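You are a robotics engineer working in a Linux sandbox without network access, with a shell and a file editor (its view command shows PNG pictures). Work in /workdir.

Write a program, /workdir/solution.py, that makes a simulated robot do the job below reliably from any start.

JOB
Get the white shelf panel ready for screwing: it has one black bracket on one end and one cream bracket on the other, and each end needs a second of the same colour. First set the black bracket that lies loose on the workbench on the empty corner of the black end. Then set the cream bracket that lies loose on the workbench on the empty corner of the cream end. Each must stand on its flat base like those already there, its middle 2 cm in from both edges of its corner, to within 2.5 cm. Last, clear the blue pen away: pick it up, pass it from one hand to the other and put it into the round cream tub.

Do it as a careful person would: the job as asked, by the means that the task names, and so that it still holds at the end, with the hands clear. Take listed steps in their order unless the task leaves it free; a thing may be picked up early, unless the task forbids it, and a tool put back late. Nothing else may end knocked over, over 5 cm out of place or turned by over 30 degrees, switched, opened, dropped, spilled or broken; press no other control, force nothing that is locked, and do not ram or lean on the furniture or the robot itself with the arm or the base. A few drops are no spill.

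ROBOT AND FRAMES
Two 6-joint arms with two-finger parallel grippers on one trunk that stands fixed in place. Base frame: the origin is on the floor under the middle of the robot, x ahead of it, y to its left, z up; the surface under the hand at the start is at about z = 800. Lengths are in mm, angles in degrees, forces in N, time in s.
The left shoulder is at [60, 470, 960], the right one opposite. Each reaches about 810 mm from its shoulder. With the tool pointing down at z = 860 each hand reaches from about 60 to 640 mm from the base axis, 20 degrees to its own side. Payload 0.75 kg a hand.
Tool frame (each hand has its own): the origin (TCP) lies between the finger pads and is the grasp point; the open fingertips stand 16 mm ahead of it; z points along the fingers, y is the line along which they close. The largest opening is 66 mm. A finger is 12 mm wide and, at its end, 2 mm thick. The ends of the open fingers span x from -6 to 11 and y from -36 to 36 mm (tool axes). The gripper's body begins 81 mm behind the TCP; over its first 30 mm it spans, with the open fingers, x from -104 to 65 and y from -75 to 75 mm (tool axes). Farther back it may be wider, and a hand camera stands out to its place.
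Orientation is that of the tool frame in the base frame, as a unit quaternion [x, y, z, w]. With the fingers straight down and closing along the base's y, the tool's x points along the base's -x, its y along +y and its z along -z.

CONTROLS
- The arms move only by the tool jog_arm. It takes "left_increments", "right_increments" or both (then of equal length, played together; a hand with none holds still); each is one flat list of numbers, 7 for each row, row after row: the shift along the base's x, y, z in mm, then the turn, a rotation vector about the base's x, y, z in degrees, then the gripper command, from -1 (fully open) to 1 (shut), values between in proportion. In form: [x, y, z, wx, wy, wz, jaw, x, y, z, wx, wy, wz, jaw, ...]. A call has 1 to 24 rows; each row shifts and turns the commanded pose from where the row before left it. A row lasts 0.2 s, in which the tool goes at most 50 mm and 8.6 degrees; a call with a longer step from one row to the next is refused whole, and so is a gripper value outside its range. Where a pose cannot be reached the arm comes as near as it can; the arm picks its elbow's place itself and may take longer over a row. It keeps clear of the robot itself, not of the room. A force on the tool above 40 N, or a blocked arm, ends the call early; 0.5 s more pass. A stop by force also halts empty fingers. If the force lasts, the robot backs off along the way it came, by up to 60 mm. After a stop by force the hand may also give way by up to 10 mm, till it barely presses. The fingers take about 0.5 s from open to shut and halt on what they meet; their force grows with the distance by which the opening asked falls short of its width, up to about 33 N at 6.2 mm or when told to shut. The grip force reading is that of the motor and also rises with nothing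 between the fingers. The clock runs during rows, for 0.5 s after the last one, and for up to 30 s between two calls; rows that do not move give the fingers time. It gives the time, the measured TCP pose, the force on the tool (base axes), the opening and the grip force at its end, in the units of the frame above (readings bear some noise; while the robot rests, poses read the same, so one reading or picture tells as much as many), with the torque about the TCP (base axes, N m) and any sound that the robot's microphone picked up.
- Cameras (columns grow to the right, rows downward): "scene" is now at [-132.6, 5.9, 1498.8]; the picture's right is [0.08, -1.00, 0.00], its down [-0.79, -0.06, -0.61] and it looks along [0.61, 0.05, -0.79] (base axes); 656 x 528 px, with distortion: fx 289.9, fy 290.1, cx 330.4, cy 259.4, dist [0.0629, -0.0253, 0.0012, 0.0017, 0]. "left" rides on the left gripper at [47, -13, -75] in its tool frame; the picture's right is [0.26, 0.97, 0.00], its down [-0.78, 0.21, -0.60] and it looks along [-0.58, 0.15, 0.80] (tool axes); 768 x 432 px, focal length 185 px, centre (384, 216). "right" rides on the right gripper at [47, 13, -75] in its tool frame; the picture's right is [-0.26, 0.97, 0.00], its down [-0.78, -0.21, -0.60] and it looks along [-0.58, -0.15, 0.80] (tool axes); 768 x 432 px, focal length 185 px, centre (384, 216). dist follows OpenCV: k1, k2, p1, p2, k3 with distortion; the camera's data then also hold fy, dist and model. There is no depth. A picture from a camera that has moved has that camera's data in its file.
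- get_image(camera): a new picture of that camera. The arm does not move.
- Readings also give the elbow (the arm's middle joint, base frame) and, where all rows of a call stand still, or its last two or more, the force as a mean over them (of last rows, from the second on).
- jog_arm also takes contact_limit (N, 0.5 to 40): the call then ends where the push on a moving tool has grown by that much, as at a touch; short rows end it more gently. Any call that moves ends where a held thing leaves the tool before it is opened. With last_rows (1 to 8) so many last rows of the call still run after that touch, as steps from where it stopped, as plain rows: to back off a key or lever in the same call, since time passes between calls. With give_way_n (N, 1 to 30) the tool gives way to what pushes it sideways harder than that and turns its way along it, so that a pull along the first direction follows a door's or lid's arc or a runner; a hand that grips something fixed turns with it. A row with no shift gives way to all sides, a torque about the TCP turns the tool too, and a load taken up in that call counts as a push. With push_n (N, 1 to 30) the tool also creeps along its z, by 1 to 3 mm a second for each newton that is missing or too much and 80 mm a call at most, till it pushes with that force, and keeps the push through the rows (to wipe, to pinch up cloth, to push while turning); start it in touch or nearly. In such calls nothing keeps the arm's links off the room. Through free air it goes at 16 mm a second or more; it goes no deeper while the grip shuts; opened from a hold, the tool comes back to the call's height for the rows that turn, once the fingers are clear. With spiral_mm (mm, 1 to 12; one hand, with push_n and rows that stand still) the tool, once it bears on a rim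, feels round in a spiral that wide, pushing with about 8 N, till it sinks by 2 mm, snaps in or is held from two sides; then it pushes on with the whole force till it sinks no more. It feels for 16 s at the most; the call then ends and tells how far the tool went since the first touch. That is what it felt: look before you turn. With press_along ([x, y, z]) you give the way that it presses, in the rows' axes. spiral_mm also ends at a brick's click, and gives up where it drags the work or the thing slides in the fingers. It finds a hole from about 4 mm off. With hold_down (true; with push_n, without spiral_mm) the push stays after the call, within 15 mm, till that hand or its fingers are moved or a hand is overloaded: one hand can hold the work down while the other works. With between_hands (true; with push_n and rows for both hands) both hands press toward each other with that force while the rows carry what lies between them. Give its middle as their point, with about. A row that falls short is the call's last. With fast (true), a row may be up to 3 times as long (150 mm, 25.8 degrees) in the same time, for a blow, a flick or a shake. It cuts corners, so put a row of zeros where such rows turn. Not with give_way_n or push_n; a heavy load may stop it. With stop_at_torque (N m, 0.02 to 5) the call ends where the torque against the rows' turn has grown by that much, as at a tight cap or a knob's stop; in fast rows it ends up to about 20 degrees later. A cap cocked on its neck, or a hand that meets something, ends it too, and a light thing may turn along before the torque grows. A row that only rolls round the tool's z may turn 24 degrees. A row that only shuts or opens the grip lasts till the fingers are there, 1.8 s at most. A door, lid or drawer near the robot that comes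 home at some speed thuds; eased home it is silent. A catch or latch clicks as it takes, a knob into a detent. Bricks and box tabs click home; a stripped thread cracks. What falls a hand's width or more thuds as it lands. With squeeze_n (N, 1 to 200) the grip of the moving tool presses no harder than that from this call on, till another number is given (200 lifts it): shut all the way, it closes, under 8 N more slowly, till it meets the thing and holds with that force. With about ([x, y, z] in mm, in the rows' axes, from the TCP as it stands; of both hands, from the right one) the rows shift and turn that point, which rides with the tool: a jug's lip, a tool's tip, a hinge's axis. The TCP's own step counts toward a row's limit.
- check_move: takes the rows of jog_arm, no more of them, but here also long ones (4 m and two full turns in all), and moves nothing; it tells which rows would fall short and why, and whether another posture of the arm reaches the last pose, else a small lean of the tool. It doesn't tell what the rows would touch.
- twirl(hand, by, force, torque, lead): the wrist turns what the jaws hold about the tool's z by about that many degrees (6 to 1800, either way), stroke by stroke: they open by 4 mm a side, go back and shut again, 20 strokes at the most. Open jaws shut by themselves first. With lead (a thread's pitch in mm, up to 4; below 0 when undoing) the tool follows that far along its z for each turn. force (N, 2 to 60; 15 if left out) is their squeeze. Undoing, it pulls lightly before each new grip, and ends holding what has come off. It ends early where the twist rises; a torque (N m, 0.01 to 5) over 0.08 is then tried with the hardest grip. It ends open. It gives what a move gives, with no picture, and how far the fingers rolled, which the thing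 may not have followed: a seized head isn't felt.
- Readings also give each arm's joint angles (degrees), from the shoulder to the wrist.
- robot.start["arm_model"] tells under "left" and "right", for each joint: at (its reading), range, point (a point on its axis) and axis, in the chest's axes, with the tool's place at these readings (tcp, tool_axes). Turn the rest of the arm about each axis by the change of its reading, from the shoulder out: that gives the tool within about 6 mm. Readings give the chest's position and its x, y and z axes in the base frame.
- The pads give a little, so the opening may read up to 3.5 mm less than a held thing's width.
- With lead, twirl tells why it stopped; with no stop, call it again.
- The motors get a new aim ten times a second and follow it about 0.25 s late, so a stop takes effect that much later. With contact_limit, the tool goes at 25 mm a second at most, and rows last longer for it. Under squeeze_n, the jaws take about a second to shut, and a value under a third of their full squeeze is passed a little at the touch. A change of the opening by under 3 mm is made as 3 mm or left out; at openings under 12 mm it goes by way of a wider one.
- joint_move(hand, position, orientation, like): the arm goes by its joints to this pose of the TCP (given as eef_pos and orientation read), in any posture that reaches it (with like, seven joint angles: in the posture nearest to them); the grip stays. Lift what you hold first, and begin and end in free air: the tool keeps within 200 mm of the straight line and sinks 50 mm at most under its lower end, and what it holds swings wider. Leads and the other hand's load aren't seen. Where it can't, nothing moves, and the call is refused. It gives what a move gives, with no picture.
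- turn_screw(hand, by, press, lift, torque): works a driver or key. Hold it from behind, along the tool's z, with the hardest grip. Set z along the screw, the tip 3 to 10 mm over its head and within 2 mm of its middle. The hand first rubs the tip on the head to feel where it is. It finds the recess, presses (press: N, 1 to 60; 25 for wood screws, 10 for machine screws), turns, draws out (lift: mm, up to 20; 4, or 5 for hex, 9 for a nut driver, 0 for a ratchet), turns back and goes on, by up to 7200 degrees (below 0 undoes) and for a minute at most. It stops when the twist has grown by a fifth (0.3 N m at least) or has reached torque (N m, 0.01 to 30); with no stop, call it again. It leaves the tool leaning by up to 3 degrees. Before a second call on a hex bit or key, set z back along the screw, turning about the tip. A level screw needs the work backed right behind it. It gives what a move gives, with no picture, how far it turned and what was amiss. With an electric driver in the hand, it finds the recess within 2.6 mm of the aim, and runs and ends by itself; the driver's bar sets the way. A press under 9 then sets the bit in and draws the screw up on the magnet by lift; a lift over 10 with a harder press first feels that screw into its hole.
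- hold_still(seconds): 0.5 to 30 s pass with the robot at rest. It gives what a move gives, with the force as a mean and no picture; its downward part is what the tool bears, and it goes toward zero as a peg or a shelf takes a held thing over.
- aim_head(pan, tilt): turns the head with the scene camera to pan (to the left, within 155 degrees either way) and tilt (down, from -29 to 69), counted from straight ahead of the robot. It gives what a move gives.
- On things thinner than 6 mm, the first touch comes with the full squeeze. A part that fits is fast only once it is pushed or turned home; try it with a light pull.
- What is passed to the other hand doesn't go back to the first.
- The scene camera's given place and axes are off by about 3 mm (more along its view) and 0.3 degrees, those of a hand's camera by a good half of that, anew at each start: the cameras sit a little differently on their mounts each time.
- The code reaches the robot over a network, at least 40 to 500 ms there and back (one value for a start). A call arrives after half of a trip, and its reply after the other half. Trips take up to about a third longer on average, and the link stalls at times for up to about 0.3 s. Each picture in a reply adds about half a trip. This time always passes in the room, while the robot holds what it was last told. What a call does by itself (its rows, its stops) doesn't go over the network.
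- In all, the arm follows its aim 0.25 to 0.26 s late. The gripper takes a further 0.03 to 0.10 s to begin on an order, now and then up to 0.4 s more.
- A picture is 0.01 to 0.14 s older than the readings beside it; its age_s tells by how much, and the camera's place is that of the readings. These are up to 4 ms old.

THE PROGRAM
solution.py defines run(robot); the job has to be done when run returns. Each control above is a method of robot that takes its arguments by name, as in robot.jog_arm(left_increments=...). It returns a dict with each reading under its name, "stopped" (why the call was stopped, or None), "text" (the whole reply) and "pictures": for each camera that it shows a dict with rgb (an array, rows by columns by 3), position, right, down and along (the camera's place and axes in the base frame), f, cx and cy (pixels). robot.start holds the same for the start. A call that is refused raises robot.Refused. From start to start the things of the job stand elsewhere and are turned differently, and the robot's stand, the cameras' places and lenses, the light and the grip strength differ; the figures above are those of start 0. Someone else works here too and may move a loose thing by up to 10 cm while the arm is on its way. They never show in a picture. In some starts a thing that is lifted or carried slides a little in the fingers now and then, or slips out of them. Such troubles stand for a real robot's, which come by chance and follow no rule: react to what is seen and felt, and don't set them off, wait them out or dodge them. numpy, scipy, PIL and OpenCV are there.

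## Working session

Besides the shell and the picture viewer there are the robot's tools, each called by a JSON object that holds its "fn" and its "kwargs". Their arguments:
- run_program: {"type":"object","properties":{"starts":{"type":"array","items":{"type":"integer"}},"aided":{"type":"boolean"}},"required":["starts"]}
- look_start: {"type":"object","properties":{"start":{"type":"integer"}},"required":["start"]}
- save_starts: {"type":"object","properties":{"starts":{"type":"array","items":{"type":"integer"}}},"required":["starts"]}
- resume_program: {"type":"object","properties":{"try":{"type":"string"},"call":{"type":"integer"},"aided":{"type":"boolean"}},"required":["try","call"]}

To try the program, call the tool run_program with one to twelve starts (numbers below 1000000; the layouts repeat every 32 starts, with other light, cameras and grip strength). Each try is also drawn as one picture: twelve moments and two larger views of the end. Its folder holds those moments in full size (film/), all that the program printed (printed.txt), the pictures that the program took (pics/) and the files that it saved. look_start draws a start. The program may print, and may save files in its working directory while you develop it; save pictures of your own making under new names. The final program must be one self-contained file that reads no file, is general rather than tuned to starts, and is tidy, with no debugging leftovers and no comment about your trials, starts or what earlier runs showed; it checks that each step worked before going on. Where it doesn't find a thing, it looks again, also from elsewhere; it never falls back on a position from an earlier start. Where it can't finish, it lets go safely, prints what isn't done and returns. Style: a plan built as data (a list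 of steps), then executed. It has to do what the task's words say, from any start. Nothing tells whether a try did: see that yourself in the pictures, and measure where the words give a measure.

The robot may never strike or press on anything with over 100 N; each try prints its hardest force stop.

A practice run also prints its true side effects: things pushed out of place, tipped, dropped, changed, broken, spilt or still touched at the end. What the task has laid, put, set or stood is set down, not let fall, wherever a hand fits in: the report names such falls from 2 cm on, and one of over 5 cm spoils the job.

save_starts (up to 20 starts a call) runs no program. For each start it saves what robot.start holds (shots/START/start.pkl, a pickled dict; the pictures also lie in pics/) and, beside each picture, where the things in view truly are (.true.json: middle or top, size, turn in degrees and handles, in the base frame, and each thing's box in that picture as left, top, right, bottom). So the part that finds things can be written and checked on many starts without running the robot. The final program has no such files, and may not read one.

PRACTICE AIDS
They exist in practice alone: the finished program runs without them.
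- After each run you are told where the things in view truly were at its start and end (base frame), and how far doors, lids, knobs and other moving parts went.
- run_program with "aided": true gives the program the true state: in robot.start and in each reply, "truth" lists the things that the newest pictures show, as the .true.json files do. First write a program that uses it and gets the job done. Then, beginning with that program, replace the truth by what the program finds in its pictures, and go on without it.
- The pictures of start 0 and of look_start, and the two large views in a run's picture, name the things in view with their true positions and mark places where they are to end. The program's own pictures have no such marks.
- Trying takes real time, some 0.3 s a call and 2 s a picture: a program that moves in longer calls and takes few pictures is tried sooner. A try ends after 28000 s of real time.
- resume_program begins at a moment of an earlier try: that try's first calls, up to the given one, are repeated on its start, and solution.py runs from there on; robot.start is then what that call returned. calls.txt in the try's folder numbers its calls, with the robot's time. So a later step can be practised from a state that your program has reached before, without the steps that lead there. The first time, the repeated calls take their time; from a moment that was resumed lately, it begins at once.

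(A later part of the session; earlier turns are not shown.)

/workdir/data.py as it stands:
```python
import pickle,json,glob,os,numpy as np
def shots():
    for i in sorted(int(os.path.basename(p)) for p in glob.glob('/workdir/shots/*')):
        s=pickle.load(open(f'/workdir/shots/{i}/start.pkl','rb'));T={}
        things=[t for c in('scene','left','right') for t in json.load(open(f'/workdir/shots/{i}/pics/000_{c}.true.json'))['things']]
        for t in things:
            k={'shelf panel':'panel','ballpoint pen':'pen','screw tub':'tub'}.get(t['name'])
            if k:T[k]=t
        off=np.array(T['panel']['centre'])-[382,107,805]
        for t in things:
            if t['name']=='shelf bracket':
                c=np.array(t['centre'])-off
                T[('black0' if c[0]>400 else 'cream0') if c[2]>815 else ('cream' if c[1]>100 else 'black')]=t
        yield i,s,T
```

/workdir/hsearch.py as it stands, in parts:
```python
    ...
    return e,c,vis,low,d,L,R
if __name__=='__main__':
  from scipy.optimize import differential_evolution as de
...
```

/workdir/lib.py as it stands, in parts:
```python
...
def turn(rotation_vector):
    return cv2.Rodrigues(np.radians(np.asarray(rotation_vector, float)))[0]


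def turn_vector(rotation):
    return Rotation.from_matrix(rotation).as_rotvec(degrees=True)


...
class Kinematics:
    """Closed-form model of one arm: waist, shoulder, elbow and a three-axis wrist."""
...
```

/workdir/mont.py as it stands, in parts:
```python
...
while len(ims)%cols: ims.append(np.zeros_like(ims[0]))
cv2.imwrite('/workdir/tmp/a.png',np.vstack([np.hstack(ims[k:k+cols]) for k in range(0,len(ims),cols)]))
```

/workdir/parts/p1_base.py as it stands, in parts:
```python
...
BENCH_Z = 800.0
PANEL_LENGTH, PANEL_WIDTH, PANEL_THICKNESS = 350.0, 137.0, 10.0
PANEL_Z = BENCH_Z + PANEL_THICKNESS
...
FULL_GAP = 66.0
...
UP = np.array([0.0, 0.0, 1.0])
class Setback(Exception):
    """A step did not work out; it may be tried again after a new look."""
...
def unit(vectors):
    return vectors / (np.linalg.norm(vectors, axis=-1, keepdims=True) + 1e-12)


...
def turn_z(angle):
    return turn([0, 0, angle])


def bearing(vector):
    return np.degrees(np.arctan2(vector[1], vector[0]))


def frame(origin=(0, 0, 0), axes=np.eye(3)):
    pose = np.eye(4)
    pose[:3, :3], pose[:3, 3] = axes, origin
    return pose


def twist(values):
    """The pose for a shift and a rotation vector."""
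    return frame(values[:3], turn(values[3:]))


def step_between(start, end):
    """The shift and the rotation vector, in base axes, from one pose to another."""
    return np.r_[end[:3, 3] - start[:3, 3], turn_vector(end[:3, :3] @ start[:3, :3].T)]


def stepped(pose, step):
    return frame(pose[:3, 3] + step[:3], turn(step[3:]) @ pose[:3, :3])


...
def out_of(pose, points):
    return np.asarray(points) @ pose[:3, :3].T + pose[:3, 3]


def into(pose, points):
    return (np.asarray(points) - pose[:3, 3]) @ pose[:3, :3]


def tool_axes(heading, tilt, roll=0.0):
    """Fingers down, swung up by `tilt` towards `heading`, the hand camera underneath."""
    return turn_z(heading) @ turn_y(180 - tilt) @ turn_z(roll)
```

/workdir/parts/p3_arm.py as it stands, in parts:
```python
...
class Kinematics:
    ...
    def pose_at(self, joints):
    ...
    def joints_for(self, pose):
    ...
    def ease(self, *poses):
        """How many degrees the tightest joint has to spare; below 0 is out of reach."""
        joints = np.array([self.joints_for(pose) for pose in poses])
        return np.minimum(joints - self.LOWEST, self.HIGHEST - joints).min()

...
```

```bash
cd /workdir && cat > parts/p2a_view.py <<'E'

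# ---------------------------------------------------------------- cameras

class View:
    """One picture with the camera that took it."""

    FINGER_PARTS = (
        [(-3, 0, 18), (11, 0, 18), (11, 3, 18), (-19, 6, -57), (22, 6, -57), (22, 26, -57),
         (-19, 26, -57)],
        list(itertools.product((20, 30), (4, 26), (-57, -38))),
        list(itertools.product((-19, 22), (6, 27), (-80, -56))))

    def __init__(self, picture):
        self.rgb = np.asarray(picture["rgb"], np.float32)
        axes = np.array([picture["right"], picture["down"], picture["along"]]).T
        self.pose = frame(picture["position"], Rotation.from_matrix(axes).as_matrix())
        self.focal = np.array([picture["f"], picture.get("fy", picture["f"])])
        self.centre = np.array([picture["cx"], picture["cy"]])
        self.distortion = picture.get("dist", np.zeros(5))
        self.tone = np.log(cv2.GaussianBlur(self.rgb, (0, 0), 0.7) + 10)
        self.warmth = self.tone[..., 0] - self.tone[..., 2]
        self.clear = np.ones(self.rgb.shape[:2], np.float32)

    @property
    def eye(self):
        return self.pose[:3, 3]

    def moved(self, motion):
        other = copy.copy(self)
        other.pose = motion @ self.pose
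        return other

    def hide_fingers(self, tool, gap):
        for part, side in itertools.product(self.FINGER_PARTS, (-1, 1)):
            corners = (np.array(part) + [0, gap / 2, 0]) * [1, side, 1]
            outline = cv2.convexHull(self.project(out_of(tool, corners)).astype(np.int32))
            cv2.fillConvexPoly(self.clear, outline, 0)

    def project(self, points):
        local = into(self.pose, points)
        flat = local[..., :2] / np.maximum(local[..., 2:], 1)
        x, y = flat[..., 0], flat[..., 1]
        k1, k2, p1, p2, k3 = self.distortion
        r2 = np.minimum(x * x + y * y, 3)
        gain = 1 + r2 * (k1 + r2 * (k2 + r2 * k3))
        return np.stack([x * gain + 2 * p1 * x * y + p2 * (r2 + 2 * x * x),
                         y * gain + 2 * p2 * x * y + p1 * (r2 + 2 * y * y)],
                        -1) * self.focal + self.centre

    def rays(self, pixels):
        flat = (np.reshape(pixels, (-1, 1, 2)) - self.centre) / self.focal
        flat = cv2.undistortPoints(flat, np.eye(3), np.array(self.distortion, float))[:, 0]
        return unit(np.c_[flat, np.ones(len(flat))] @ self.pose[:3, :3].T)

    def on_level(self, pixels, z):
        rays = self.rays(pixels)
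        return self.eye + rays * (z - self.eye[2]) / np.minimum(rays[:, 2:], -1e-3)

    def read(self, image, points, outside=0.0):
        """The values of a one-channel image where the points appear."""
        return sample(image, self.project(points), outside)

    def wood_warmth(self):
        """The log ratio of red to blue that the bench top has in this picture."""
        grid = bench_grid(BENCH_Z)[::3, ::3]
        warmth = self.read(self.warmth * self.clear, grid)
        return np.median(warmth[warmth > 0.25]) if (warmth > 0.25).any() else 0.6


def sample(image, pixels, outside=0.0):
    pixels = np.atleast_2d(pixels)
    return ndimage.map_coordinates(image, [pixels[..., 1], pixels[..., 0]], order=1, cval=outside)


GRID_STEP = 3.0


def bench_grid(z):
    """Points on a level that cover all the bench within the arms' reach."""
    x, y = np.meshgrid(np.arange(120, 860, GRID_STEP), np.arange(-700, 700, GRID_STEP))
    return np.stack([x, y, np.full_like(x, z)], -1)


def disc(radius, hole=-1.0):
    """An averaging kernel on the bench grid: a disc, or with `hole` a ring."""
    reach = int(radius / GRID_STEP)
    distance = GRID_STEP * np.hypot(*np.mgrid[-reach:reach + 1, -reach:reach + 1])
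    kernel = ((distance <= radius) & (distance > hole)).astype(np.float32)
    return kernel / kernel.sum()


def averaged(image, kernel):
    return cv2.filter2D(image.astype(np.float32), -1, kernel, borderType=cv2.BORDER_CONSTANT)


def ramp(values, low, high):
    return np.clip((values - low) / (high - low), 0, 1)


def woodiness(view):
    """Per pixel: 1 for the colour of the bench top, 0 for anything else."""
    green = view.tone[..., 1] - view.tone[..., 2]
    return (ramp(view.warmth - view.wood_warmth(), -0.4, -0.2)
            * ramp(green - 0.2 * view.warmth, -0.05, 0.05))

E
cat > parts/p2b_panel.py <<'E'

# ---------------------------------------------------------------- finding the panel

def panel_edges(view, panel, reach):
    """Where the panel's outline shows within `reach` pixels of where it is expected.

    Gives points of the outline (panel frame), the pixels found and the outward normals.
    """
    half = np.array([PANEL_LENGTH, PANEL_WIDTH, 0]) / 2
    eye = into(panel, view.eye)
    points, tangents = [], []
    for outward in np.array([[1, 0, 0], [0, 1, 0], [-1, 0, 0], [0, -1, 0]]):
        along = np.cross(UP, outward)
        middle = outward * half
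        middle[2] = -PANEL_THICKNESS * ((eye - middle) @ outward > 0)
        for offset in np.linspace(-0.95, 0.95, 36) * abs(along @ half):
            points.append(middle + offset * along)
            tangents.append(along)
    points = np.array(points)
    pixels = view.project(out_of(panel, points))
    along = unit(view.project(out_of(panel, points + tangents)) - pixels)
    normals = np.c_[-along[:, 1], along[:, 0]]
    offsets = np.arange(-reach - 4, reach + 4.1, 0.5)
    lines = pixels[:, None] + offsets[:, None] * normals[:, None]
    warmth, blue = sample(view.warmth, lines), sample(view.tone[..., 2], lines)
    clear = sample(view.clear, lines)
    rise = ((warmth[:, 10:-6] - warmth[:, 6:-10]) * clear[:, :-16] * clear[:, 16:]
            * (blue[:, :-16] > blue[:, 16:] + 0.15) * (warmth[:, :-16] < 0.35)
            * (blue[:, :-16] > np.log(70)))
    found = rise.max(1) > 0.08
    pixels = pixels + offsets[rise.argmax(1) + 8, None] * normals
    return points[found], pixels[found], normals[found]


def fit_to_panel(arrange, prior, covariance, reaches):
    """Fits the values for which `arrange` gives a view and a panel pose that agree.

    Gives the values, their covariance and the number of outline points that fit.
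    """
    weight = np.linalg.cholesky(np.linalg.inv(covariance)).T
    values = prior
    for reach in reaches:
        points, pixels, normals = panel_edges(*arrange(values), reach)

        def misfit(trial):
            view, panel = arrange(trial)
            off = ((view.project(out_of(panel, points)) - pixels) * normals).sum(1)
            soft = reach / 4
            off = np.sign(off) * soft * np.sqrt(np.log1p((off / soft) ** 2))
            return np.r_[off / 2, weight @ (trial - prior)]

        fit = least_squares(misfit, values)
        values = fit.x
    fitting = int((np.abs(fit.fun[:len(points)]) < 0.55).sum())
    return values, np.linalg.inv(fit.jac.T @ fit.jac), fitting


def find_panel(view):
    """The pose of the middle of the panel's top face, x along its length."""
    grid = bench_grid(PANEL_Z)
    wood = view.read(woodiness(view), grid)
    blue = view.read(view.tone[..., 2], grid)
    if (wood > 0.5).sum() < 1000:
        raise Setback("the bench is not in view")
    white = (1 - wood) * ramp(blue - np.median(blue[wood > 0.5]), 0, 0.4)
    rows, columns = GRID_STEP * np.mgrid[-72:73, -72:73]
    candidates = []
    for yaw in range(-90, 90, 4):
        local = np.abs(np.stack([columns, rows], -1) @ turn_z(yaw)[:2, :2])
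        beyond = (local - [PANEL_LENGTH / 2, PANEL_WIDTH / 2]).max(-1)
        face, border = beyond < 0, (beyond > 4) & (beyond < 22)
        score = averaged(white, face / face.sum()) * averaged(wood, border / border.sum())
        candidates.append((score.max(), yaw, score.argmax()))
    score, yaw, index = max(candidates)
    rough = frame(grid.reshape(-1, 3)[index], turn_z(yaw))

    def arrange(values):
        return view, rough @ frame([values[0], values[1], 0], turn_z(values[2]))

    values, _, fitting = fit_to_panel(arrange, np.zeros(3), np.diag([400, 400, 25]), (7, 4))
    if score < 0.4 or fitting < 50:
        raise Setback("the panel was not found")
    return arrange(values)[1]

E
cat >> parts/p3_arm.py <<'E'

class Arm(Kinematics):
    """Moves one hand, making up for the joints' friction and the readings' error."""

    # How far a joint's command lies beyond the joint while its angle falls, and while it rises.
    LAG = [[-0.22, -2.35, -0.9, -0.2, -0.3, -0.25], [0.25, -0.2, 0.25, 0.2, 0.3, 0.3]]
    ERROR_SPREAD = np.array([5.0, 5.0, 5.0, 2.5, 2.5, 3.5])

    def __init__(self, robot, side):
        super().__init__(robot.start["arm_model"][side], robot.start["chest position"])
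        self.robot, self.side = robot, side
        self.lag = np.array(self.LAG)
        self.error = np.zeros(6)
        self.error_covariance = np.diag(self.ERROR_SPREAD ** 2)
        self.jaw = -1.0
        self.take(robot.start)
        self.command = self.reading

    def take(self, reply):
        axes = Rotation.from_quat(reply[self.side + "_orientation"]).as_matrix()
        self.reading = frame(reply[self.side + "_eef_pos"], axes)
        self.joints = self.joints_for(self.reading)
        self.gap = reply[self.side + "_finger_gap"]
        self.force = np.array(reply[self.side + "_contact_force"])

    @property
    def pose(self):
        """Where the tool truly is, as far as that is known."""
        return self.reading @ twist(self.error)

    def as_read(self, pose):
        return pose @ np.linalg.inv(twist(self.error))

    def play(self, commands):
        """Leads the commanded pose through these poses, one row each where the limits allow."""
        rows, last = [], self.command
        for command in commands:
            step = step_between(last, command)
            parts = int(max(np.linalg.norm(step[:3]) / 48, np.linalg.norm(step[3:]) / 8.3)) + 1
            rows += [step / parts] * parts
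            last = command
        for first in range(0, len(rows), 24):
            batch = rows[first:first + 24]
            numbers = [float(value) for row in batch for value in (*row, self.jaw)]
            reply = self.robot.jog_arm(**{self.side + "_increments": numbers})
            self.take(reply)
            if reply["stopped"]:
                self.command = self.reading
                raise Setback(f"the {self.side} arm was stopped: {reply['stopped']}")
            for row in batch:
                self.command = stepped(self.command, row)

    def follow(self, path):
        """Takes the joints along a path, each commanded ahead by its lag."""
        lead = np.clip(self.joints_for(self.command) - self.joints, *self.lag)
        commands, last = [], self.joints.copy()
        for joints in path:
            moving = np.abs(joints - last) > 0.06
            lead = np.where(moving, np.where(joints > last, self.lag[1], self.lag[0]), lead)
            last[moving] = joints[moving]
            commands.append(self.pose_at(joints + lead))
        self.play(commands)

    def learn_lag(self, before):
        lead = self.joints_for(self.command) - self.joints
        for way, moved in enumerate((self.joints < before - 0.3, self.joints > before + 0.3)):
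            moved &= np.abs(lead - self.lag[way]) < np.abs(lead - self.lag[1 - way])
            self.lag[way, moved] += 0.7 * (lead - self.lag[way])[moved]
        self.lag = np.clip(self.lag, np.array(self.LAG) - 0.7, np.array(self.LAG) + 0.7)

    def move(self, goal, speed=22.0):
        """Goes to a true pose: the tool on a straight line, the wrist the way its joints allow."""
        start, goal = self.joints, self.as_read(goal)
        sweep = self.joints_for(goal) - start
        line = goal[:3, 3] - self.reading[:3, 3]
        count = int(max(np.linalg.norm(line), 3.5 * np.abs(sweep).max()) / speed) + 2
        path = []
        for share in (1 - np.cos(np.pi * np.arange(1, count + 1) / count)) / 2:
            axes = self.pose_at(start + share * sweep)[:3, :3]
            path.append(self.joints_for(frame(self.reading[:3, 3] + share * line, axes)))
        self.follow(path)
        self.learn_lag(start if count < 4 else path[-4])

    def settle(self, goal, tolerance=1.5):
        """Goes to a true pose and corrects what is left over."""
        for _ in range(3):
            self.move(goal)
            if np.linalg.norm(goal[:3, 3] - self.pose[:3, 3]) < tolerance:
                break

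    def swing(self, goal):
        """Goes through free air by the joints, which also makes the commanded pose known."""
        quaternion = Rotation.from_matrix(goal[:3, :3]).as_quat()
        like = np.insert(self.joints_for(goal), 2, 0.0)
        self.take(self.robot.joint_move(hand=self.side, position=goal[:3, 3].tolist(),
                                        orientation=quaternion.tolist(), like=like.tolist()))
        self.command = goal

    def open_to(self, gap):
        self.jaw = 1 - 2 * gap / FULL_GAP
        self.play([self.command] * 3)

    def picture(self):
        """The hand camera's view, placed as the readings have it."""
        view = View(self.robot.get_image(camera=self.side)["pictures"][self.side])
        view.hide_fingers(self.reading, self.gap)
        return view

E
cat > parts/dev_rec.py <<'E'

import pickle, traceback
class Rec:
    """dev only: records every call"""
    def __init__(s,robot): s._r=robot; s.start=robot.start; s.Refused=robot.Refused; s.log=[('start',{},robot.start)]
    def note(s,kind,**kw): s.log.append(('note',kind,kw))
    def __getattr__(s,n):
        f=getattr(s._r,n)
        def g(**kw):
            r=f(**kw); s.log.append((n,kw,r)); return r
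        return g
    def save(s): pickle.dump(s.log,open('log.pkl','wb'))
E
cat parts/p1_base.py parts/p2*.py parts/p3_arm.py > lib.py
cat lib.py parts/dev_rec.py > solution.py; cat >> solution.py <<'E'
def run(robot):
    robot=Rec(robot)
    try:
        A={h:Arm(robot,h) for h in('left','right')}
        park=lambda a: frame([260,a.shoulder[1],1120],tool_axes(0,0))
        for a in A.values(): a.swing(park(a))
        robot.aim_head(pan=0,tilt=50)
        panel=find_panel(View(robot.get_image(camera='scene')['pictures']['scene']))
        rng=np.random.default_rng(0)
        for h,a in A.items():
            n=0
            while n<16:
                R=tool_axes(rng.uniform(-180,180),rng.uniform(0,45),rng.uniform(-180,180))
                p=panel[:3,3]+np.r_[rng.uniform(-40,40,2),0]-R@unit(np.array([-.12,0,1]))*rng.uniform(170,260)
                g=frame(p,R)
                if a.ease(g)<8 or p[2]<955 or p[0]<270: continue
                n+=1
                for k in range(3):
                    a.move(g); robot.note('move',h=h,k=k,err=step_between(g,a.reading),lag=a.lag.copy())
                a.picture(); robot.note('pic',h=h,reading=a.reading,q=a.joints)
                if n==3:
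                    b=a.reading; a.take(robot.hold_still(seconds=5)); robot.note('creep',d=step_between(b,a.reading))
            a.move(frame(a.pose[:3,3]*.5+park(a)[:3,3]*.5,tool_axes(0,0)));a.swing(park(a))
    except Exception: traceback.print_exc()
    robot.save()
E
python3 - <<'E'
from data import *; from lib import *
import time;E=[];t=time.time()
for i,s,T in shots():
    try:p=find_panel(View(s['pictures']['scene']))
    except Setback as e: print(i,e);continue
    E.append([*(p[:2,3]-T['panel']['centre'][:2]),bearing(p[:3,0])+45])
print(np.mean(E,0),np.std(E,0),np.abs(E).max(0),(time.time()-t)/60)
E
```

```text
[2.00606102 0.6658234  0.07223142] [4.18101415 3.6081992  0.23126229] [10.55171285  8.17281905  0.67351638] 0.5018909335136413
```

{"fn": "run_program", "kwargs": {"starts": [1,2], "aided": true}}

```text
start 1: the program ran to its end; ended at 276 s after 156 calls; force stops 0; side effects: none; picture: runs/006_start1/film.png
truly, at the start (base frame, mm): shelf bracket middle [322.0, -207.0, 809.0], turned -84.0 degrees; shelf panel face top [382.0, 7.0, 810.0], turned -45.0 degrees; shelf bracket middle [453.0, 140.0, 809.0], turned -90.0 degrees; ballpoint pen middle [324.0, -127.0, 804.0], turned 95.0 degrees; screw tub middle [639.0, 234.0, 843.0], turned 132.0 degrees; shelf bracket middle [242.0, 91.0, 819.0], turned -90.0 degrees; shelf panel middle [382.0, 7.0, 805.0], turned -45.0 degrees; shelf bracket middle [529.0, -79.0, 819.0], turned -135.0 degrees; crumpled paper wipe middle [435.0, 407.0, 812.0], its own corners [[419.0, 455.0, 808.0], [402.0, 350.0, 805.0], [475.0, 361.0, 813.0], [450.0, 468.0, 815.0]], 67% lying open; steel pincers middle [443.0, 442.0, 805.0], turned -155.0 degrees; pincers handle middle [448.0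, 456.0, 804.0], turned to -0.0 degrees (shut 0.0, open 30.0); spray button middle [705.0, 140.0, 915.0], slid to -0.0 (shut 0.0, open 4.0); sprayer collar middle [705.0, 140.0, 898.0], turned 110.0 degrees
truly, at the end (base frame, mm): shelf bracket middle [322.0, -207.0, 809.0], turned -84.0 degrees; shelf panel face top [382.0, 7.0, 810.0], turned -45.0 degrees; shelf bracket middle [453.0, 140.0, 809.0], turned -90.0 degrees; ballpoint pen middle [324.0, -127.0, 804.0], turned 95.0 degrees; screw tub middle [639.0, 234.0, 843.0], turned 132.0 degrees; screw box middle [365.0, 579.0, 828.0], turned -66.0 degrees; crumpled paper wipe middle [435.0, 407.0, 812.0], its own corners [[419.0, 455.0, 808.0], [402.0, 350.0, 805.0], [475.0, 361.0, 813.0], [450.0, 468.0, 815.0]], 67% lying open; pincers handle middle [448.0, 456.0, 804.0], turned to -0.0 degrees (shut 0.0, open 30.0); steel pincers middle [443.0, 442.0, 805.0], turned -155.0 degrees; plastic sliver middle [479.0, 551.0, 803.0], turned -61.0 degrees; notched plastic strip middle [414.0, 686.0, 801.0], turned -64.0 degrees; drill shaving middle [255.0, 200.0, 803.0], turned 126.0 degrees; marking gauge strip middle [556.0, 446.0, 804.0], turned -102.0 degrees; long drawer board middle [626.0, -454.0, 885.0], turned -6.0 degrees; long drawer board middle [626.0, -452.0, 875.0], turned -6.0 degrees; long drawer board middle [628.0, -453.0, 865.0], turned -6.0 degrees
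truly, parts that move: pincers handle turns from 0 (shut) to 30 (open) degrees: -0 at the start, -0 to -0 on the way, -0 at the end; spray button slides from 0 (shut) to 4 (open) mm: -0 at the start, -0 to -0 on the way, -0 at the end; tape hook slides from 0 (shut) to 400 (open) mm: -0 at the start, -0 to -0 on the way, -0 at the end; tape lock slides from 0 (shut) to 7 (open) mm: 0 at the start, 0 to 0 on the way, 0 at the end

start 2: the program ran to its end; ended at 302 s after 159 calls; force stops 0; side effects: none; picture: runs/006_start2/film.png
truly, at the start (base frame, mm): shelf bracket middle [296.0, -324.0, 809.0], turned 94.0 degrees; shelf panel face top [382.0, -43.0, 810.0], turned -45.0 degrees; shelf bracket middle [453.0, 90.0, 809.0], turned -90.0 degrees; ballpoint pen middle [324.0, -177.0, 804.0], turned 95.0 degrees; screw tub middle [610.0, 45.0, 843.0], turned -88.0 degrees; shelf bracket middle [242.0, 41.0, 819.0], turned -90.0 degrees; shelf panel middle [382.0, -43.0, 805.0], turned -45.0 degrees; shelf bracket middle [529.0, -129.0, 819.0], turned -135.0 degrees; crumpled paper wipe middle [435.0, 357.0, 812.0], its own corners [[419.0, 405.0, 808.0], [402.0, 300.0, 805.0], [475.0, 311.0, 813.0], [450.0, 418.0, 815.0]], 67% lying open; wrist loop middle [669.0, -166.0, 803.0]; long drawer board middle [626.0, -504.0, 885.0], turned -6.0 degrees; long drawer board middle [626.0, -502.0, 875.0], turned -6.0 degrees; steel pincers middle [443.0, 392.0, 805.0], turned -155.0 degrees; tape measure middle [671.0, -94.0, 818.0], turned 50.0 degrees; pincers handle middle [448.0, 406.0, 804.0], turned to -0.0 degrees (shut 0.0, open 30.0); long drawer board middle [628.0, -503.0, 865.0], turned -6.0 degrees
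truly, at the end (base frame, mm): shelf bracket middle [296.0, -324.0, 809.0], turned 94.0 degrees; shelf panel face top [382.0, -43.0, 810.0], turned -45.0 degrees; shelf bracket middle [453.0, 90.0, 809.0], turned -90.0 degrees; ballpoint pen middle [324.0, -177.0, 804.0], turned 95.0 degrees; screw tub middle [610.0, 45.0, 843.0], turned -88.0 degrees; screw box middle [365.0, 529.0, 828.0], turned -66.0 degrees; crumpled paper wipe middle [435.0, 357.0, 812.0], its own corners [[419.0, 405.0, 808.0], [402.0, 300.0, 805.0], [475.0, 311.0, 813.0], [450.0, 418.0, 815.0]], 67% lying open; pincers handle middle [448.0, 406.0, 804.0], turned to -0.0 degrees (shut 0.0, open 30.0); steel pincers middle [443.0, 392.0, 805.0], turned -155.0 degrees; plastic sliver middle [479.0, 501.0, 803.0], turned -61.0 degrees; notched plastic strip middle [414.0, 636.0, 801.0], turned -64.0 degrees; long drawer board middle [626.0, -504.0, 885.0], turned -6.0 degrees; marking gauge strip middle [556.0, 396.0, 804.0], turned -102.0 degrees; long drawer board middle [626.0, -502.0, 875.0], turned -6.0 degrees; long drawer board middle [628.0, -503.0, 865.0], turned -6.0 degrees; long drawer board middle [627.0, -499.0, 855.0], turned -6.0 degrees
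truly, parts that move: pincers handle turns from 0 (shut) to 30 (open) degrees: -0 at the start, -0 to -0 on the way, -0 at the end; spray button slides from 0 (shut) to 4 (open) mm: -0 at the start, -0 to -0 on the way, -0 at the end; tape hook slides from 0 (shut) to 400 (open) mm: -0 at the start, -0 to -0 on the way, -0 at the end; tape lock slides from 0 (shut) to 7 (open) mm: 0 at the start, 0 to 0 on the way, 0 at the end
```

```bash
cd /workdir && cat > an1.py <<'E'
from lib import *
import pickle
np.set_printoptions(precision=1,suppress=True,linewidth=200)
for st in(1,2):
    log=pickle.load(open(f'runs/006_start{st}/log.pkl','rb'));s=log[0][2]
    for k in range(3):
        E=np.array([n[2]['err'] for n in log if n[0]=='note' and n[1]=='move' and n[2]['k']==k]);e=np.linalg.norm(E[:,:3],axis=1);print(k,'pos',e.mean().round(2),e.max().round(1),'rot',np.abs(E[:,3:]).max().round(1))
    print([n[2]['d'] for n in log if n[0]=='note' and n[1]=='creep'])
    panel=frame([382.3,{1:7,2:-43}[st],810],turn_z(-45))
    for h in('left','right'):
        K=Kinematics(s['arm_model'][h],s['chest position']);D=[]
        for i,n in enumerate(log):
            if n[0]=='note' and n[1]=='pic' and n[2]['h']==h:
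                v=View(log[i-1][2]['pictures'][h]);T=n[2]['reading'];v.hide_fingers(T,66)
                x,C,m=fit_to_panel(lambda x:(v.moved(T@twist(x)@np.linalg.inv(T)),panel),np.zeros(6),np.diag(Arm.ERROR_SPREAD**2*9),(40,20,8,5))
                if st==1 and h=='left':print(n[2]['q'].round(),x,np.sqrt(np.diag(C))[:3],m,into(T,v.eye))
                if m>50:D.append((n[2]['q'],T,x,C))
        def tool(T0,T1): d=np.linalg.inv(T0)@T1;return np.r_[d[:3,3],turn_vector(d[:3,:3])]
        for name in('tool','joint','both'):
            A=[];b=[];W=[]
            for q,T,x,C in D:
                Jm=np.array([tool(K.pose_at(q),K.pose_at(q+.01*e))*100 for e in np.eye(6)]).T
                A.append({'tool':np.eye(6),'joint':Jm,'both':np.c_[Jm,np.eye(6)[:,:5]]}[name]);b.append(x);W.append(np.linalg.cholesky(np.linalg.inv(C+np.diag([1,1,1,.05,.05,.05]))).T)
            c=np.linalg.lstsq(np.vstack([w@a for w,a in zip(W,A)]),np.concatenate([w@x for w,x in zip(W,b)]),rcond=None)[0]
            print(st,h,len(D),name,c,'res',np.sqrt(np.mean([(x-a@c)**2 for a,x in zip(A,b)],0)))
E
python3 an1.py
```

```text
0 pos 2.82 6.0 rot 0.9
1 pos 1.97 7.2 rot 0.8
2 pos 2.24 7.1 rot 1.2
[array([0., 0., 0., 0., 0., 0.]), array([0., 0., 0., 0., 0., 0.])]
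[ 54.  12.  81.   6.  69. 150.] [-1.8  6.5  6.7  1.8  1.2 -1.3] [7.  8.3 2.1] 95 [ 47.3 -13.  -74.6]
[55. 37. 50.  0. 86. 14.] [-9.4 -4.   3.3 -0.4 -1.  -1.7] [6.3 5.3 1.7] 77 [ 47.4 -13.1 -74.7]
[ 21.  10. 102.  45.  72. -55.] [ 0.5 -6.6  0.7 -3.1  0.3 -1.1] [4.3 4.1 3.7] 105 [ 47.5 -13.  -74.8]
[ 65.   6. 100. -25.  49. -30.] [-12.7  -0.1   2.1  -1.6  -0.6  -0.5] [5.5 4.  1.3] 82 [ 47.4 -12.9 -74.7]
[  71.    0.  108.  -36.   42. -138.] [-9.   5.5 -1.6 -1.5  3.2 -1.8] [4.3 4.3 0.9] 117 [ 47.1 -12.9 -74.5]
[ 22.  29.  74.  43.  81. 151.] [ 0.2  3.6  2.8  2.1  0.5 -1. ] [10.7  8.   7.5] 66 [ 47.4 -13.  -74.6]
[61. 13. 94. -4. 55. -1.] [-16.2  -6.4   6.1  -2.6  -0.4  -0.5] [7.4 4.5 3. ] 79 [ 47.5 -12.7 -74.5]
[  35.   23.   82.   33.   62. -126.] [-3.8  0.7 -0.4 -0.5  1.7 -0.8] [2.4 6.5 0.8] 82 [ 47.  -12.7 -74.4]
[  67.   26.   69.  -18.   80. -118.] [-1.1  5.6  0.6 -1.8  1.6 -1.7] [4.2 4.5 1.5] 84 [ 47.3 -12.9 -74.4]
[ 34.  30.  59.  26.  89. 112.] [ 6.8  7.3  4.3  3.1 -1.3 -1.4] [5.  6.2 1.2] 70 [ 47.2 -13.  -74.7]
[ 64.  29.  58. -10.  92. -27.] [ 5.3  1.3  2.9 -0.5 -3.6 -1.8] [5.3 7.9 1.8] 82 [ 47.1 -13.  -74.8]
[  30.   10.   94.   31.   66. -149.] [-3.7  2.1  1.5  0.1  1.9 -1.1] [3.6 6.  3.1] 79 [ 47.2 -12.8 -74.7]
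[ 59.  -3. 108.  -5.  49.   1.] [-16.2  -6.7   8.1  -1.6  -0.7  -0.4] [7.8 6.1 3. ] 97 [ 47.1 -13.2 -74.9]
[  68.    6.  108.  -37.   42. -145.] [-6.3  9.5 -2.4 -0.6  3.3 -1.5] [3.8 2.6 0.9] 120 [ 47.2 -13.2 -74.7]
[ 36.   9. 102.  30.  47. -84.] [-7.2 -3.  -3.7 -2.   1.6 -0.3] [4.9 3.4 2.3] 81 [ 47.3 -12.9 -74.7]
[ 50.  18.  78.   4.  74. -75.] [-7.9 -3.6  0.3 -2.7  1.1 -0.9] [5.8 4.8 2.7] 92 [ 47.4 -13.  -74.5]
1 left 16 tool [-1.7 -1.6 -0.1 -1.1  0.1 -1.7] res [7.4 5.7 3.8 1.8 1.8 0.8]
1 left 16 joint [ 0.8 -0.5  0.8 -0.8 -1.9  2.3] res [7.3 3.7 4.1 1.  1.1 0.6]
1 left 16 both [ 0.7 -1.   1.2 -0.9 -2.1  2.3 -0.5 -0.1  2.3 -0.1 -0.2] res [7.1 3.3 4.  0.9 1.1 0.6]
1 right 16 tool [-2.6  0.9 -1.3 -0.5  0.6 -0.6] res [2.7 2.5 2.2 0.9 0.9 0.4]
1 right 16 joint [-0.6 -0.   0.   1.5 -0.1 -1.7] res [4.  2.5 1.4 0.5 0.5 0.2]
1 right 16 both [-0.6  0.4  0.   1.6 -0.2 -1.7 -2.4  1.6 -4.1  0.  -0.1] res [3.  2.  1.6 0.5 0.4 0.2]
0 pos 2.1 3.9 rot 0.7
1 pos 1.84 4.1 rot 0.5
2 pos 2.23 4.4 rot 0.8
[array([0. , 0. , 0.1, 0. , 0. , 0. ]), array([0., 0., 0., 0., 0., 0.])]
2 left 16 tool [ 1.8  2.3 -1.7  0.1 -0.5 -3.6] res [8.6 5.3 8.1 1.2 1.7 0.7]
2 left 16 joint [-0.9 -0.4  0.4  1.8  0.6  2.5] res [8.1 3.9 6.4 0.8 1.1 0.6]
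2 left 16 both [-0.8  0.1 -0.1  1.7  0.9  2.5  2.3  1.7 -2.3 -0.3 -0.2] res [8.9 3.9 6.4 0.7 1.2 0.6]
2 right 16 tool [-3.6  2.4  9.4  0.4  0.3 -5.7] res [5.3 4.  2.3 1.4 1.9 0.3]
2 right 16 joint [-0.3  2.3 -1.9  0.1  1.6 -5.9] res [6.6 4.1 2.3 0.9 1.  0.3]
2 right 16 both [-0.3  1.9 -1.5 -0.   1.6 -5.8 -3.1  1.7  1.1 -0.1  0.1] res [5.3 3.7 2.3 0.9 1.  0.3]
```

```bash
cd /workdir && cat > an2.py <<'E'
from lib import *
import pickle,sys
np.set_printoptions(precision=2,suppress=True,linewidth=200)
def replay(log):
    s=log[0][2];K={h:Kinematics(s['arm_model'][h],s['chest position']) for h in('left','right')};cmd={};q={}
    rd=lambda r,h:frame(r[h+'_eef_pos'],Rotation.from_quat(r[h+'_orientation']).as_matrix())
    for i,(n,kw,r) in enumerate(log):
        if n=='joint_move':h=kw['hand'];cmd[h]=frame(kw['position'],Rotation.from_quat(kw['orientation']).as_matrix());q[h]=K[h].joints_for(rd(r,h))
        if n=='jog_arm':
            h='left' if 'left_increments' in kw else 'right';c0=K[h].joints_for(cmd[h]);rows=np.reshape(kw[h+'_increments'],(-1,7))
            for row in rows:cmd[h]=stepped(cmd[h],row[:6])
            q1=K[h].joints_for(rd(r,h));yield i,h,q[h],q1,c0,K[h].joints_for(cmd[h]),len(rows),K[h],rd(r,h);q[h]=q1
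if __name__=='__main__':
  log=pickle.load(open(f'runs/006_start1/log.pkl','rb'));c=0
  for i,h,q0,q1,c0,c1,n,K,T in replay(log):
    if log[i+1][0]=='note' and log[i+1][1]=='move':
        e=log[i+1][2];g=K.joints_for(frame(T[:3,3]-e['err'][:3],turn(-e['err'][3:])@T[:3,:3]))
        print(e['k'],'want',(g-q0)[[0,1,2,4]],'got',(q1-q0)[[0,1,2,4]],'lead0',(c0-q0)[[0,1,2,4]],'lead',(c1-q1)[[0,1,2,4]]);c+=1
        if c>=24:break
E
python3 an2.py
```

```text
0 want [ 0.05  0.2  -0.12 -0.06] got [ 0.11  0.41 -0.66  0.21] lead0 [ 0.24 -0.26 -0.75 -0.33] lead [ 0.19 -0.41 -0.37 -0.57]
1 want [-0.06 -0.21  0.53 -0.27] got [-0.03 -0.26  0.68 -0.37] lead0 [ 0.19 -0.41 -0.37 -0.57] lead [-0.25 -2.3   0.11 -0.2 ]
2 want [-0.03  0.05 -0.14  0.1 ] got [-0.11 -0.03 -0.27  0.55] lead0 [-0.25 -2.3   0.11 -0.2 ] lead [-0.13 -2.22 -0.4  -0.15]
0 want [ 0.22  4.88 -7.16  3.72] got [ 0.33  4.83 -6.91  3.75] lead0 [ 0.25 -0.06 -1.21  0.4 ] lead [ 0.09 -0.3  -0.77  0.27]
1 want [-0.12  0.05 -0.24 -0.03] got [-0.2   0.21 -0.42  0.14] lead0 [ 0.09 -0.3  -0.77  0.27] lead [-0.13 -0.47 -0.52  0.1 ]
2 want [ 0.09 -0.16  0.18 -0.17] got [ 0.17  0.04 -0.33  0.3 ] lead0 [-0.13 -0.47 -0.52  0.1 ] lead [ 0.13 -2.55  0.66 -0.7 ]
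0 want [-33.93 -26.56  51.86 -14.56] got [-34.04 -26.66  51.82 -14.75] lead0 [ 0.13 -2.55  0.66 -0.7 ] lead [-0.11 -2.25  0.19 -0.03]
1 want [0.11 0.1  0.04 0.2 ] got [0.22 0.15 0.09 0.42] lead0 [-0.11 -2.25  0.19 -0.03] lead [ 0.1  -0.35  0.13  0.06]
2 want [-0.11 -0.04 -0.05 -0.22] got [-0.13 -0.01  0.04 -0.17] lead0 [ 0.1  -0.35  0.13  0.06] lead [-0.13 -0.39  0.05 -0.14]
0 want [ 44.39  -4.42  -2.21 -23.14] got [ 44.2   -4.29  -2.5  -22.61] lead0 [-0.13 -0.39  0.05 -0.14] lead [ 0.4  -2.4   0.47 -0.61]
1 want [ 0.19 -0.13  0.29 -0.53] got [ 0.25 -0.16  0.4  -0.66] lead0 [ 0.4  -2.4   0.47 -0.61] lead [ 0.28 -2.33  0.27 -0.33]
2 want [-0.06  0.04 -0.11  0.13] got [-0.23 -0.08 -0.2   0.58] lead0 [ 0.28 -2.33  0.27 -0.33] lead [ 0.03 -2.21 -0.48 -0.16]
0 want [ 0.09  0.34 -0.    0.09] got [ 0.23 -0.08  0.04  0.05] lead0 [ 0.3  -1.88  0.07 -0.08] lead [ 0.2  -1.95  0.26 -0.32]
1 want [-0.14  0.42 -0.04  0.04] got [0.   0.29 0.07 0.23] lead0 [ 0.2  -1.95  0.26 -0.32] lead [-0.28 -0.19  0.15 -0.51]
2 want [-0.14  0.13 -0.11 -0.18] got [-0.18  0.02 -0.42  0.  ] lead0 [-0.28 -0.19  0.15 -0.51] lead [-0.11 -0.21 -0.26 -0.52]
0 want [-0.13  0.08 -0.11 -0.08] got [ 0.01  0.13 -0.08  0.07] lead0 [-0.22 -0.27 -0.46  0.19] lead [-0.28 -0.36 -0.39  0.13]
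1 want [-0.14 -0.05 -0.03 -0.15] got [-0.05 -0.03  0.07 -0.36] lead0 [-0.28 -0.36 -0.39  0.13] lead [-0.23 -0.38 -0.46 -0.12]
2 want [-0.09 -0.02 -0.1   0.21] got [-0.06 -0.04  0.1  -0.07] lead0 [-0.23 -0.38 -0.46 -0.12] lead [-0.17 -0.36 -0.56  0.56]
0 want [ 15.12  -5.85   9.22 -12.85] got [ 15.27  -5.58   9.48 -12.93] lead0 [ 0.23 -2.65  0.24 -0.22] lead [ 0.09 -2.34  0.02 -0.11]
1 want [-0.15 -0.26 -0.25  0.08] got [-0.12  0.02 -0.08  0.39] lead0 [ 0.09 -2.34  0.02 -0.11] lead [-0.17 -2.36 -0.53 -0.03]
2 want [-0.03 -0.29 -0.17 -0.31] got [ 0.03  0.03 -0.16  0.  ] lead0 [-0.17 -2.36 -0.53 -0.03] lead [-0.21 -2.38 -0.37 -0.44]
0 want [-26.18   9.81 -11.79   6.68] got [-25.92   9.65 -11.59   6.97] lead0 [-0.21 -2.38 -0.37 -0.44] lead [-0.4  -0.18 -0.56 -0.01]
1 want [-0.26  0.17 -0.21 -0.29] got [-0.35  0.27 -0.2  -0.03] lead0 [-0.4  -0.18 -0.56 -0.01] lead [-0.23 -0.33 -0.36 -0.39]
2 want [ 0.09 -0.1  -0.01 -0.26] got [ 0.14  0.05 -0.01 -0.27] lead0 [-0.23 -0.33 -0.36 -0.39] lead [ 0.09 -2.22 -0.35 -0.12]
```

```bash
cd /workdir && python3 - <<'E'
import re
p='parts/p2a_view.py';s=open(p).read()
s=s.replace('''        self.clear = np.ones(self.rgb.shape[:2], np.float32)
''','''        self.clear = np.ones(self.rgb.shape[:2], np.float32)
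        shade = np.dstack([np.exp(self.tone / 2) / 8, self.warmth / 2])
        down, right = np.gradient(shade, axis=(0, 1))
        self.contrast = np.dstack([(right * right).sum(2), (right * down).sum(2),
                                   (down * down).sum(2)])
''')
s=s.replace('''    def wood_warmth(self):''','''    def outline(self, points, tangents):
        """Pixels, normals and lengths per mm of short pieces of edge."""
        pixels = self.project(points)
        along = self.project(points + tangents) - pixels
        return pixels, unit(along)[..., ::-1] * [-1, 1], np.linalg.norm(along, axis=-1)

    def edge_support(self, pixels, normals, lengths):
        """How well pieces of edge lie on the picture's edges; hidden pieces count nothing."""
        xx, xy, yy = np.moveaxis(sample(self.contrast, pixels), -1, 0)
        nx, ny = normals[..., 0].astype(np.float32), normals[..., 1].astype(np.float32)
        across = np.abs(xx * nx * nx + 2 * xy * nx * ny + yy * ny * ny)
        strength = np.maximum(np.sqrt(across) - np.sqrt(np.abs(xx + yy - across)), 0)
        support = (strength / (strength + 0.07) - 0.25) * sample(self.clear, pixels)
        return (support * lengths).sum(-1)

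    def wood_warmth(self):''')
s=s.replace('''def sample(image, pixels, outside=0.0):
    pixels = np.atleast_2d(pixels)
    return ndimage.map_coordinates(image, [pixels[..., 1], pixels[..., 0]], order=1, cval=outside)
''','''def sample(image, pixels):
    """An image's values at the pixels, 0 outside it."""
    spots = np.asarray(pixels, np.float32).reshape(len(pixels), -1, 2)
    values = cv2.remap(image.astype(np.float32, copy=False), spots, None, cv2.INTER_LINEAR)
    return values.reshape(pixels.shape[:-1] + image.shape[2:])
''')
s=s.replace('''    def read(self, image, points, outside=0.0):
        """The values of a one-channel image where the points appear."""
        return sample(image, self.project(points), outside)''','''    def read(self, image, points):
        """An image's values where the points appear."""
        return sample(image, self.project(points))''')
open(p,'w').write(s)
p='parts/p2b_panel.py';s=open(p).read()
s=s.replace('''    pixels = view.project(out_of(panel, points))
    along = unit(view.project(out_of(panel, points + tangents)) - pixels)
    normals = np.c_[-along[:, 1], along[:, 0]]
''','''    pixels, normals, _ = view.outline(out_of(panel, points), tangents @ panel[:3, :3].T)
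''')
open(p,'w').write(s)
E
cat > build.sh <<'E'
cd /workdir; cat parts/p[0-9]*.py > lib.py
E
sh build.sh; cat > dims.py <<'E'
from lib import *
import pickle
np.set_printoptions(precision=2,suppress=True,linewidth=200)
def model(d):
    sx,wall,er,ey,et,hr,H=d;P=[];T=[];ex=20.5-er
    def line(a,b,n=8):
        a,b=np.array(a,float),np.array(b,float)
        for s in(np.arange(n)+.5)/n:P.append(a+s*(b-a));T.append(unit(b-a))
    def rect(x,y,z):
        c=[(x,y,z),(-x,y,z),(-x,-y,z),(x,-y,z)]
        for i in range(4):line(c[i],c[i-1])
    rect(sx,9.5,H);rect(sx-wall,9.5-wall,H);line((-sx,-9.5,0),(sx,-9.5,0));line((-sx,9.5,0),(sx,9.5,0))
    for s in(-1,1):
        line((s*sx,-9.5,0),(s*sx,-9.5,H));line((s*sx,9.5,et),(s*sx,9.5,H));line((s*sx,-9.5,0),(s*sx,ey-er,0),3);line((s*sx,ey-er,et),(s*sx,ey+er,et),6)
        for z in(0,et):
            for y in(ey-er,ey+er):line((s*sx,y,z),(s*ex,y,z),3)
            for a in np.radians(np.arange(-81,82,18)):P.append([s*(ex+er*np.cos(a)),ey+er*np.sin(a),z]);T.append([-s*np.sin(a),np.cos(a),0])
        for a in np.radians(np.arange(0,360,45)):P.append([s*ex+hr*np.cos(a),ey+hr*np.sin(a),1]);T.append([-np.sin(a),np.cos(a),0])
    return np.array(P),np.array(T)
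def visible(P,eye,d):
    sx,wall,er,ey,et,hr,H=d;q=P[:,None]+unit(eye-P)[:,None]*np.array([.6,1.5,3,6,10,15,21])[:,None];x,y,z=np.moveaxis(q,-1,0)
    ex=20.5-er
    return ~(((abs(x)<sx)&(abs(y)<9.5)&(z>0)&(z<H))|((np.hypot(np.maximum(abs(x)-ex,0),y-ey)<er)&(np.hypot(abs(x)-ex,y-ey)>4)&(z>0)&(z<et))).any(1)
log=pickle.load(open('runs/002_start0/log.pkl','rb'))
V=[View(r['pictures'][c]) for t,c,r in log if c=='right'][1:6]
d=np.array([7.3,1.5,6.7,2.6,3,2.3,19]);X=[]
def sc(v,x,PT,vis,sh=None):
    T=frame([331,-171,800]+x[:3],turn([x[4],x[5],0])@turn_z(x[3]));u,n,l=v.outline(out_of(T,PT[0][vis]),PT[1][vis]@T[:3,:3].T)
    return v.edge_support(u,n,l)/l.sum(),u
VIS=[]
for v in V:
    best=[]
    for yaw in(134,-46):
        PT=model(d);vis=visible(PT[0],into(frame([331,-171,800],turn_z(yaw)),v.eye),d)
        x=max((np.array([a,b,0,yaw+w,0,0]) for a in np.arange(-10,10,1.) for b in np.arange(-10,10,1.) for w in(-5,0,5)),key=lambda x:sc(v,x,PT,vis)[0])
        r=minimize(lambda x:-sc(v,x,PT,vis)[0],x,method='Nelder-Mead',options=dict(initial_simplex=x+np.r_[np.zeros((1,6)),np.diag([1,1,3,3,3,3])]));best.append((r.fun,r.x,vis))
    print([b[0] for b in best]);b=min(best,key=lambda b:b[0]);X.append(b[1]);VIS.append(b[2])
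for it in range(5):
    d=minimize(lambda d:-sum(sc(v,x,PT,vis)[0] for PT in [model(d)] for v,x,vis in zip(V,X,VIS)),d,method='Nelder-Mead',options=dict(initial_simplex=d+np.r_[np.zeros((1,7)),.4*np.eye(7)],maxfev=400)).x;PT=model(d)
    X=[minimize(lambda x:-sc(v,x,PT,vis)[0]+.0003*(x[4]**2+x[5]**2),x,method='Nelder-Mead',options=dict(initial_simplex=x+np.r_[np.zeros((1,6)),np.diag([1,1,3,3,3,3])*.5])).x for v,x,vis in zip(V,X,VIS)]
print(d,np.array(X));t=[]
for v,x,vis in zip(V,X,VIS):
    s,u=sc(v,x,PT,vis);c=u.mean(0).round();p=cv2.getRectSubPix(v.rgb,(81,81),tuple(c));p=cv2.resize((255*(p/255)**.55).astype(np.uint8),None,fx=4,fy=4,interpolation=cv2.INTER_CUBIC)[...,::-1].copy()
    for w in (u-c+40.5)*4:cv2.circle(p,(int(w[0]),int(w[1])),1,(0,255,0),-1)
    t.append(p);print(s)
cv2.imwrite('tmp/a.png',np.hstack(t))
E
python3 dims.py
```

```text
[np.float64(-0.17177091200297392), np.float64(-0.31976054594377706)]
[np.float64(-0.19672192153081122), np.float64(-0.3073945273402372)]
[np.float64(-0.2077978014741234), np.float64(-0.4027181658244537)]
[np.float64(-0.23068665789105783), np.float64(-0.4209079715190256)]
[np.float64(-0.2612645048407287), np.float64(-0.3981613761809964)]
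[ 7.47  2.08  6.85  2.55  2.84  2.55 18.78] [[ -7.06   8.04  -0.09 -53.59   4.01   0.11]
 [ -4.81   5.7   -0.08 -53.36   4.31   0.  ]
 [ -3.3    7.06  -0.46 -52.46   2.14  -0.22]
 [ -3.06   6.25   0.45 -52.51   1.97   0.36]
 [ -1.31   3.7    0.05 -52.18   2.    -1.22]]
0.32509360302482565
0.30589184201292097
0.42888518606228515
0.4432559815186405
0.4274893050514575
```

View /workdir/tmp/a.png

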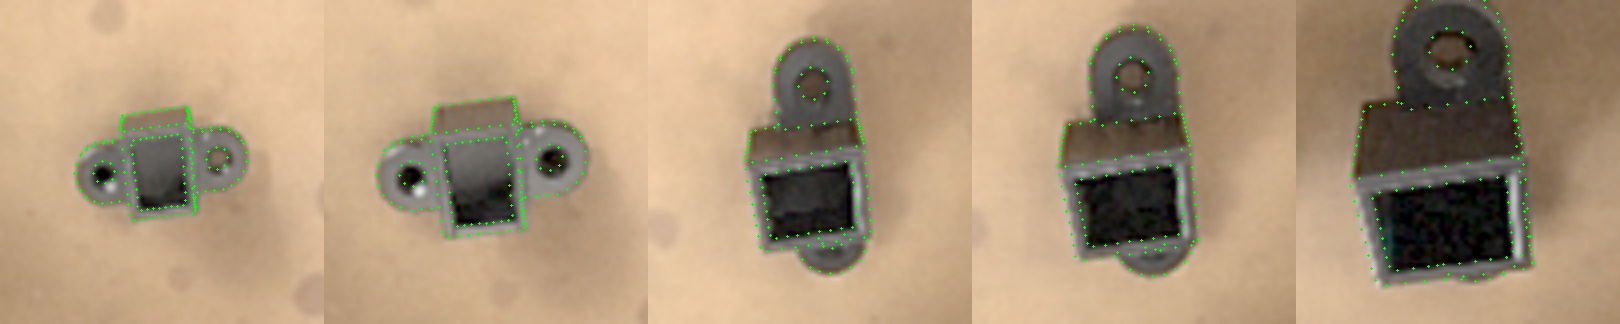

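```bash
cd /workdir && python3 - <<'E'
from lib import *
import pickle
t=[];u=[]
for st,y in((1,-127),(2,-177),(3,-277),(5,-227)):
    log=pickle.load(open(f'runs/003_start{st}/log.pkl','rb'))
    print([(tag,[x['centre'][1] for x in r['truth'] if x['name']=='ballpoint pen'],last['right_eef_pos']) for tag,c,r,last in log[7:9]])
    v=View([r['pictures'][c] for tag,c,r,l in log if tag=='low' and c=='right'][0])
    X,Y=np.meshgrid(np.arange(230,410,.2),np.arange(y+22,y-22,-.2))
    if st!=2:t.append(v.read(v.rgb,np.stack([X,Y,0*X+804.5],-1))[...,::-1])
    v=View(log[0][2]['pictures']['scene']);c=[x['centre'] for x in log[0][2]['truth'] if x['name']=='screw tub'][0]
    u.append(cv2.resize(cv2.getRectSubPix(v.rgb,(60,60),tuple(v.project(c))),(225,225),interpolation=cv2.INTER_CUBIC)[...,::-1])
w=[]
from data import *
for i,s,T in shots():
    if 'tub' in T and i in(1,2,7,11):
        v=View(s['pictures']['left']);w.append(cv2.resize(cv2.getRectSubPix(v.rgb,(70,70),tuple(v.project(T['tub']['centre']))),(225,225),interpolation=cv2.INTER_CUBIC)[...,::-1])
cv2.imwrite('tmp/a.png',np.vstack(t+[np.hstack(u),np.hstack(w)]))
E
```

```text
[('high', [-127.0], [321.8, -132.3, 943.7]), ('low', [-127.0], [324.2, -128.2, 872.1])]
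[('high', [-177.0], [320.3, -181.8, 945.2]), ('low', [-232.0], [323.6, -175.6, 870.3])]
[('high', [-277.0], [323.3, -279.1, 950.8]), ('low', [-277.0], [325.0, -277.0, 870.9])]
[('high', [-227.0], [319.8, -232.4, 945.8]), ('low', [-227.0], [323.7, -228.1, 869.1])][ WARN:0@1.246] global loadsave.cpp:1063 imwrite_ Unsupported depth image for selected encoder is fallbacked to CV_8U.
```

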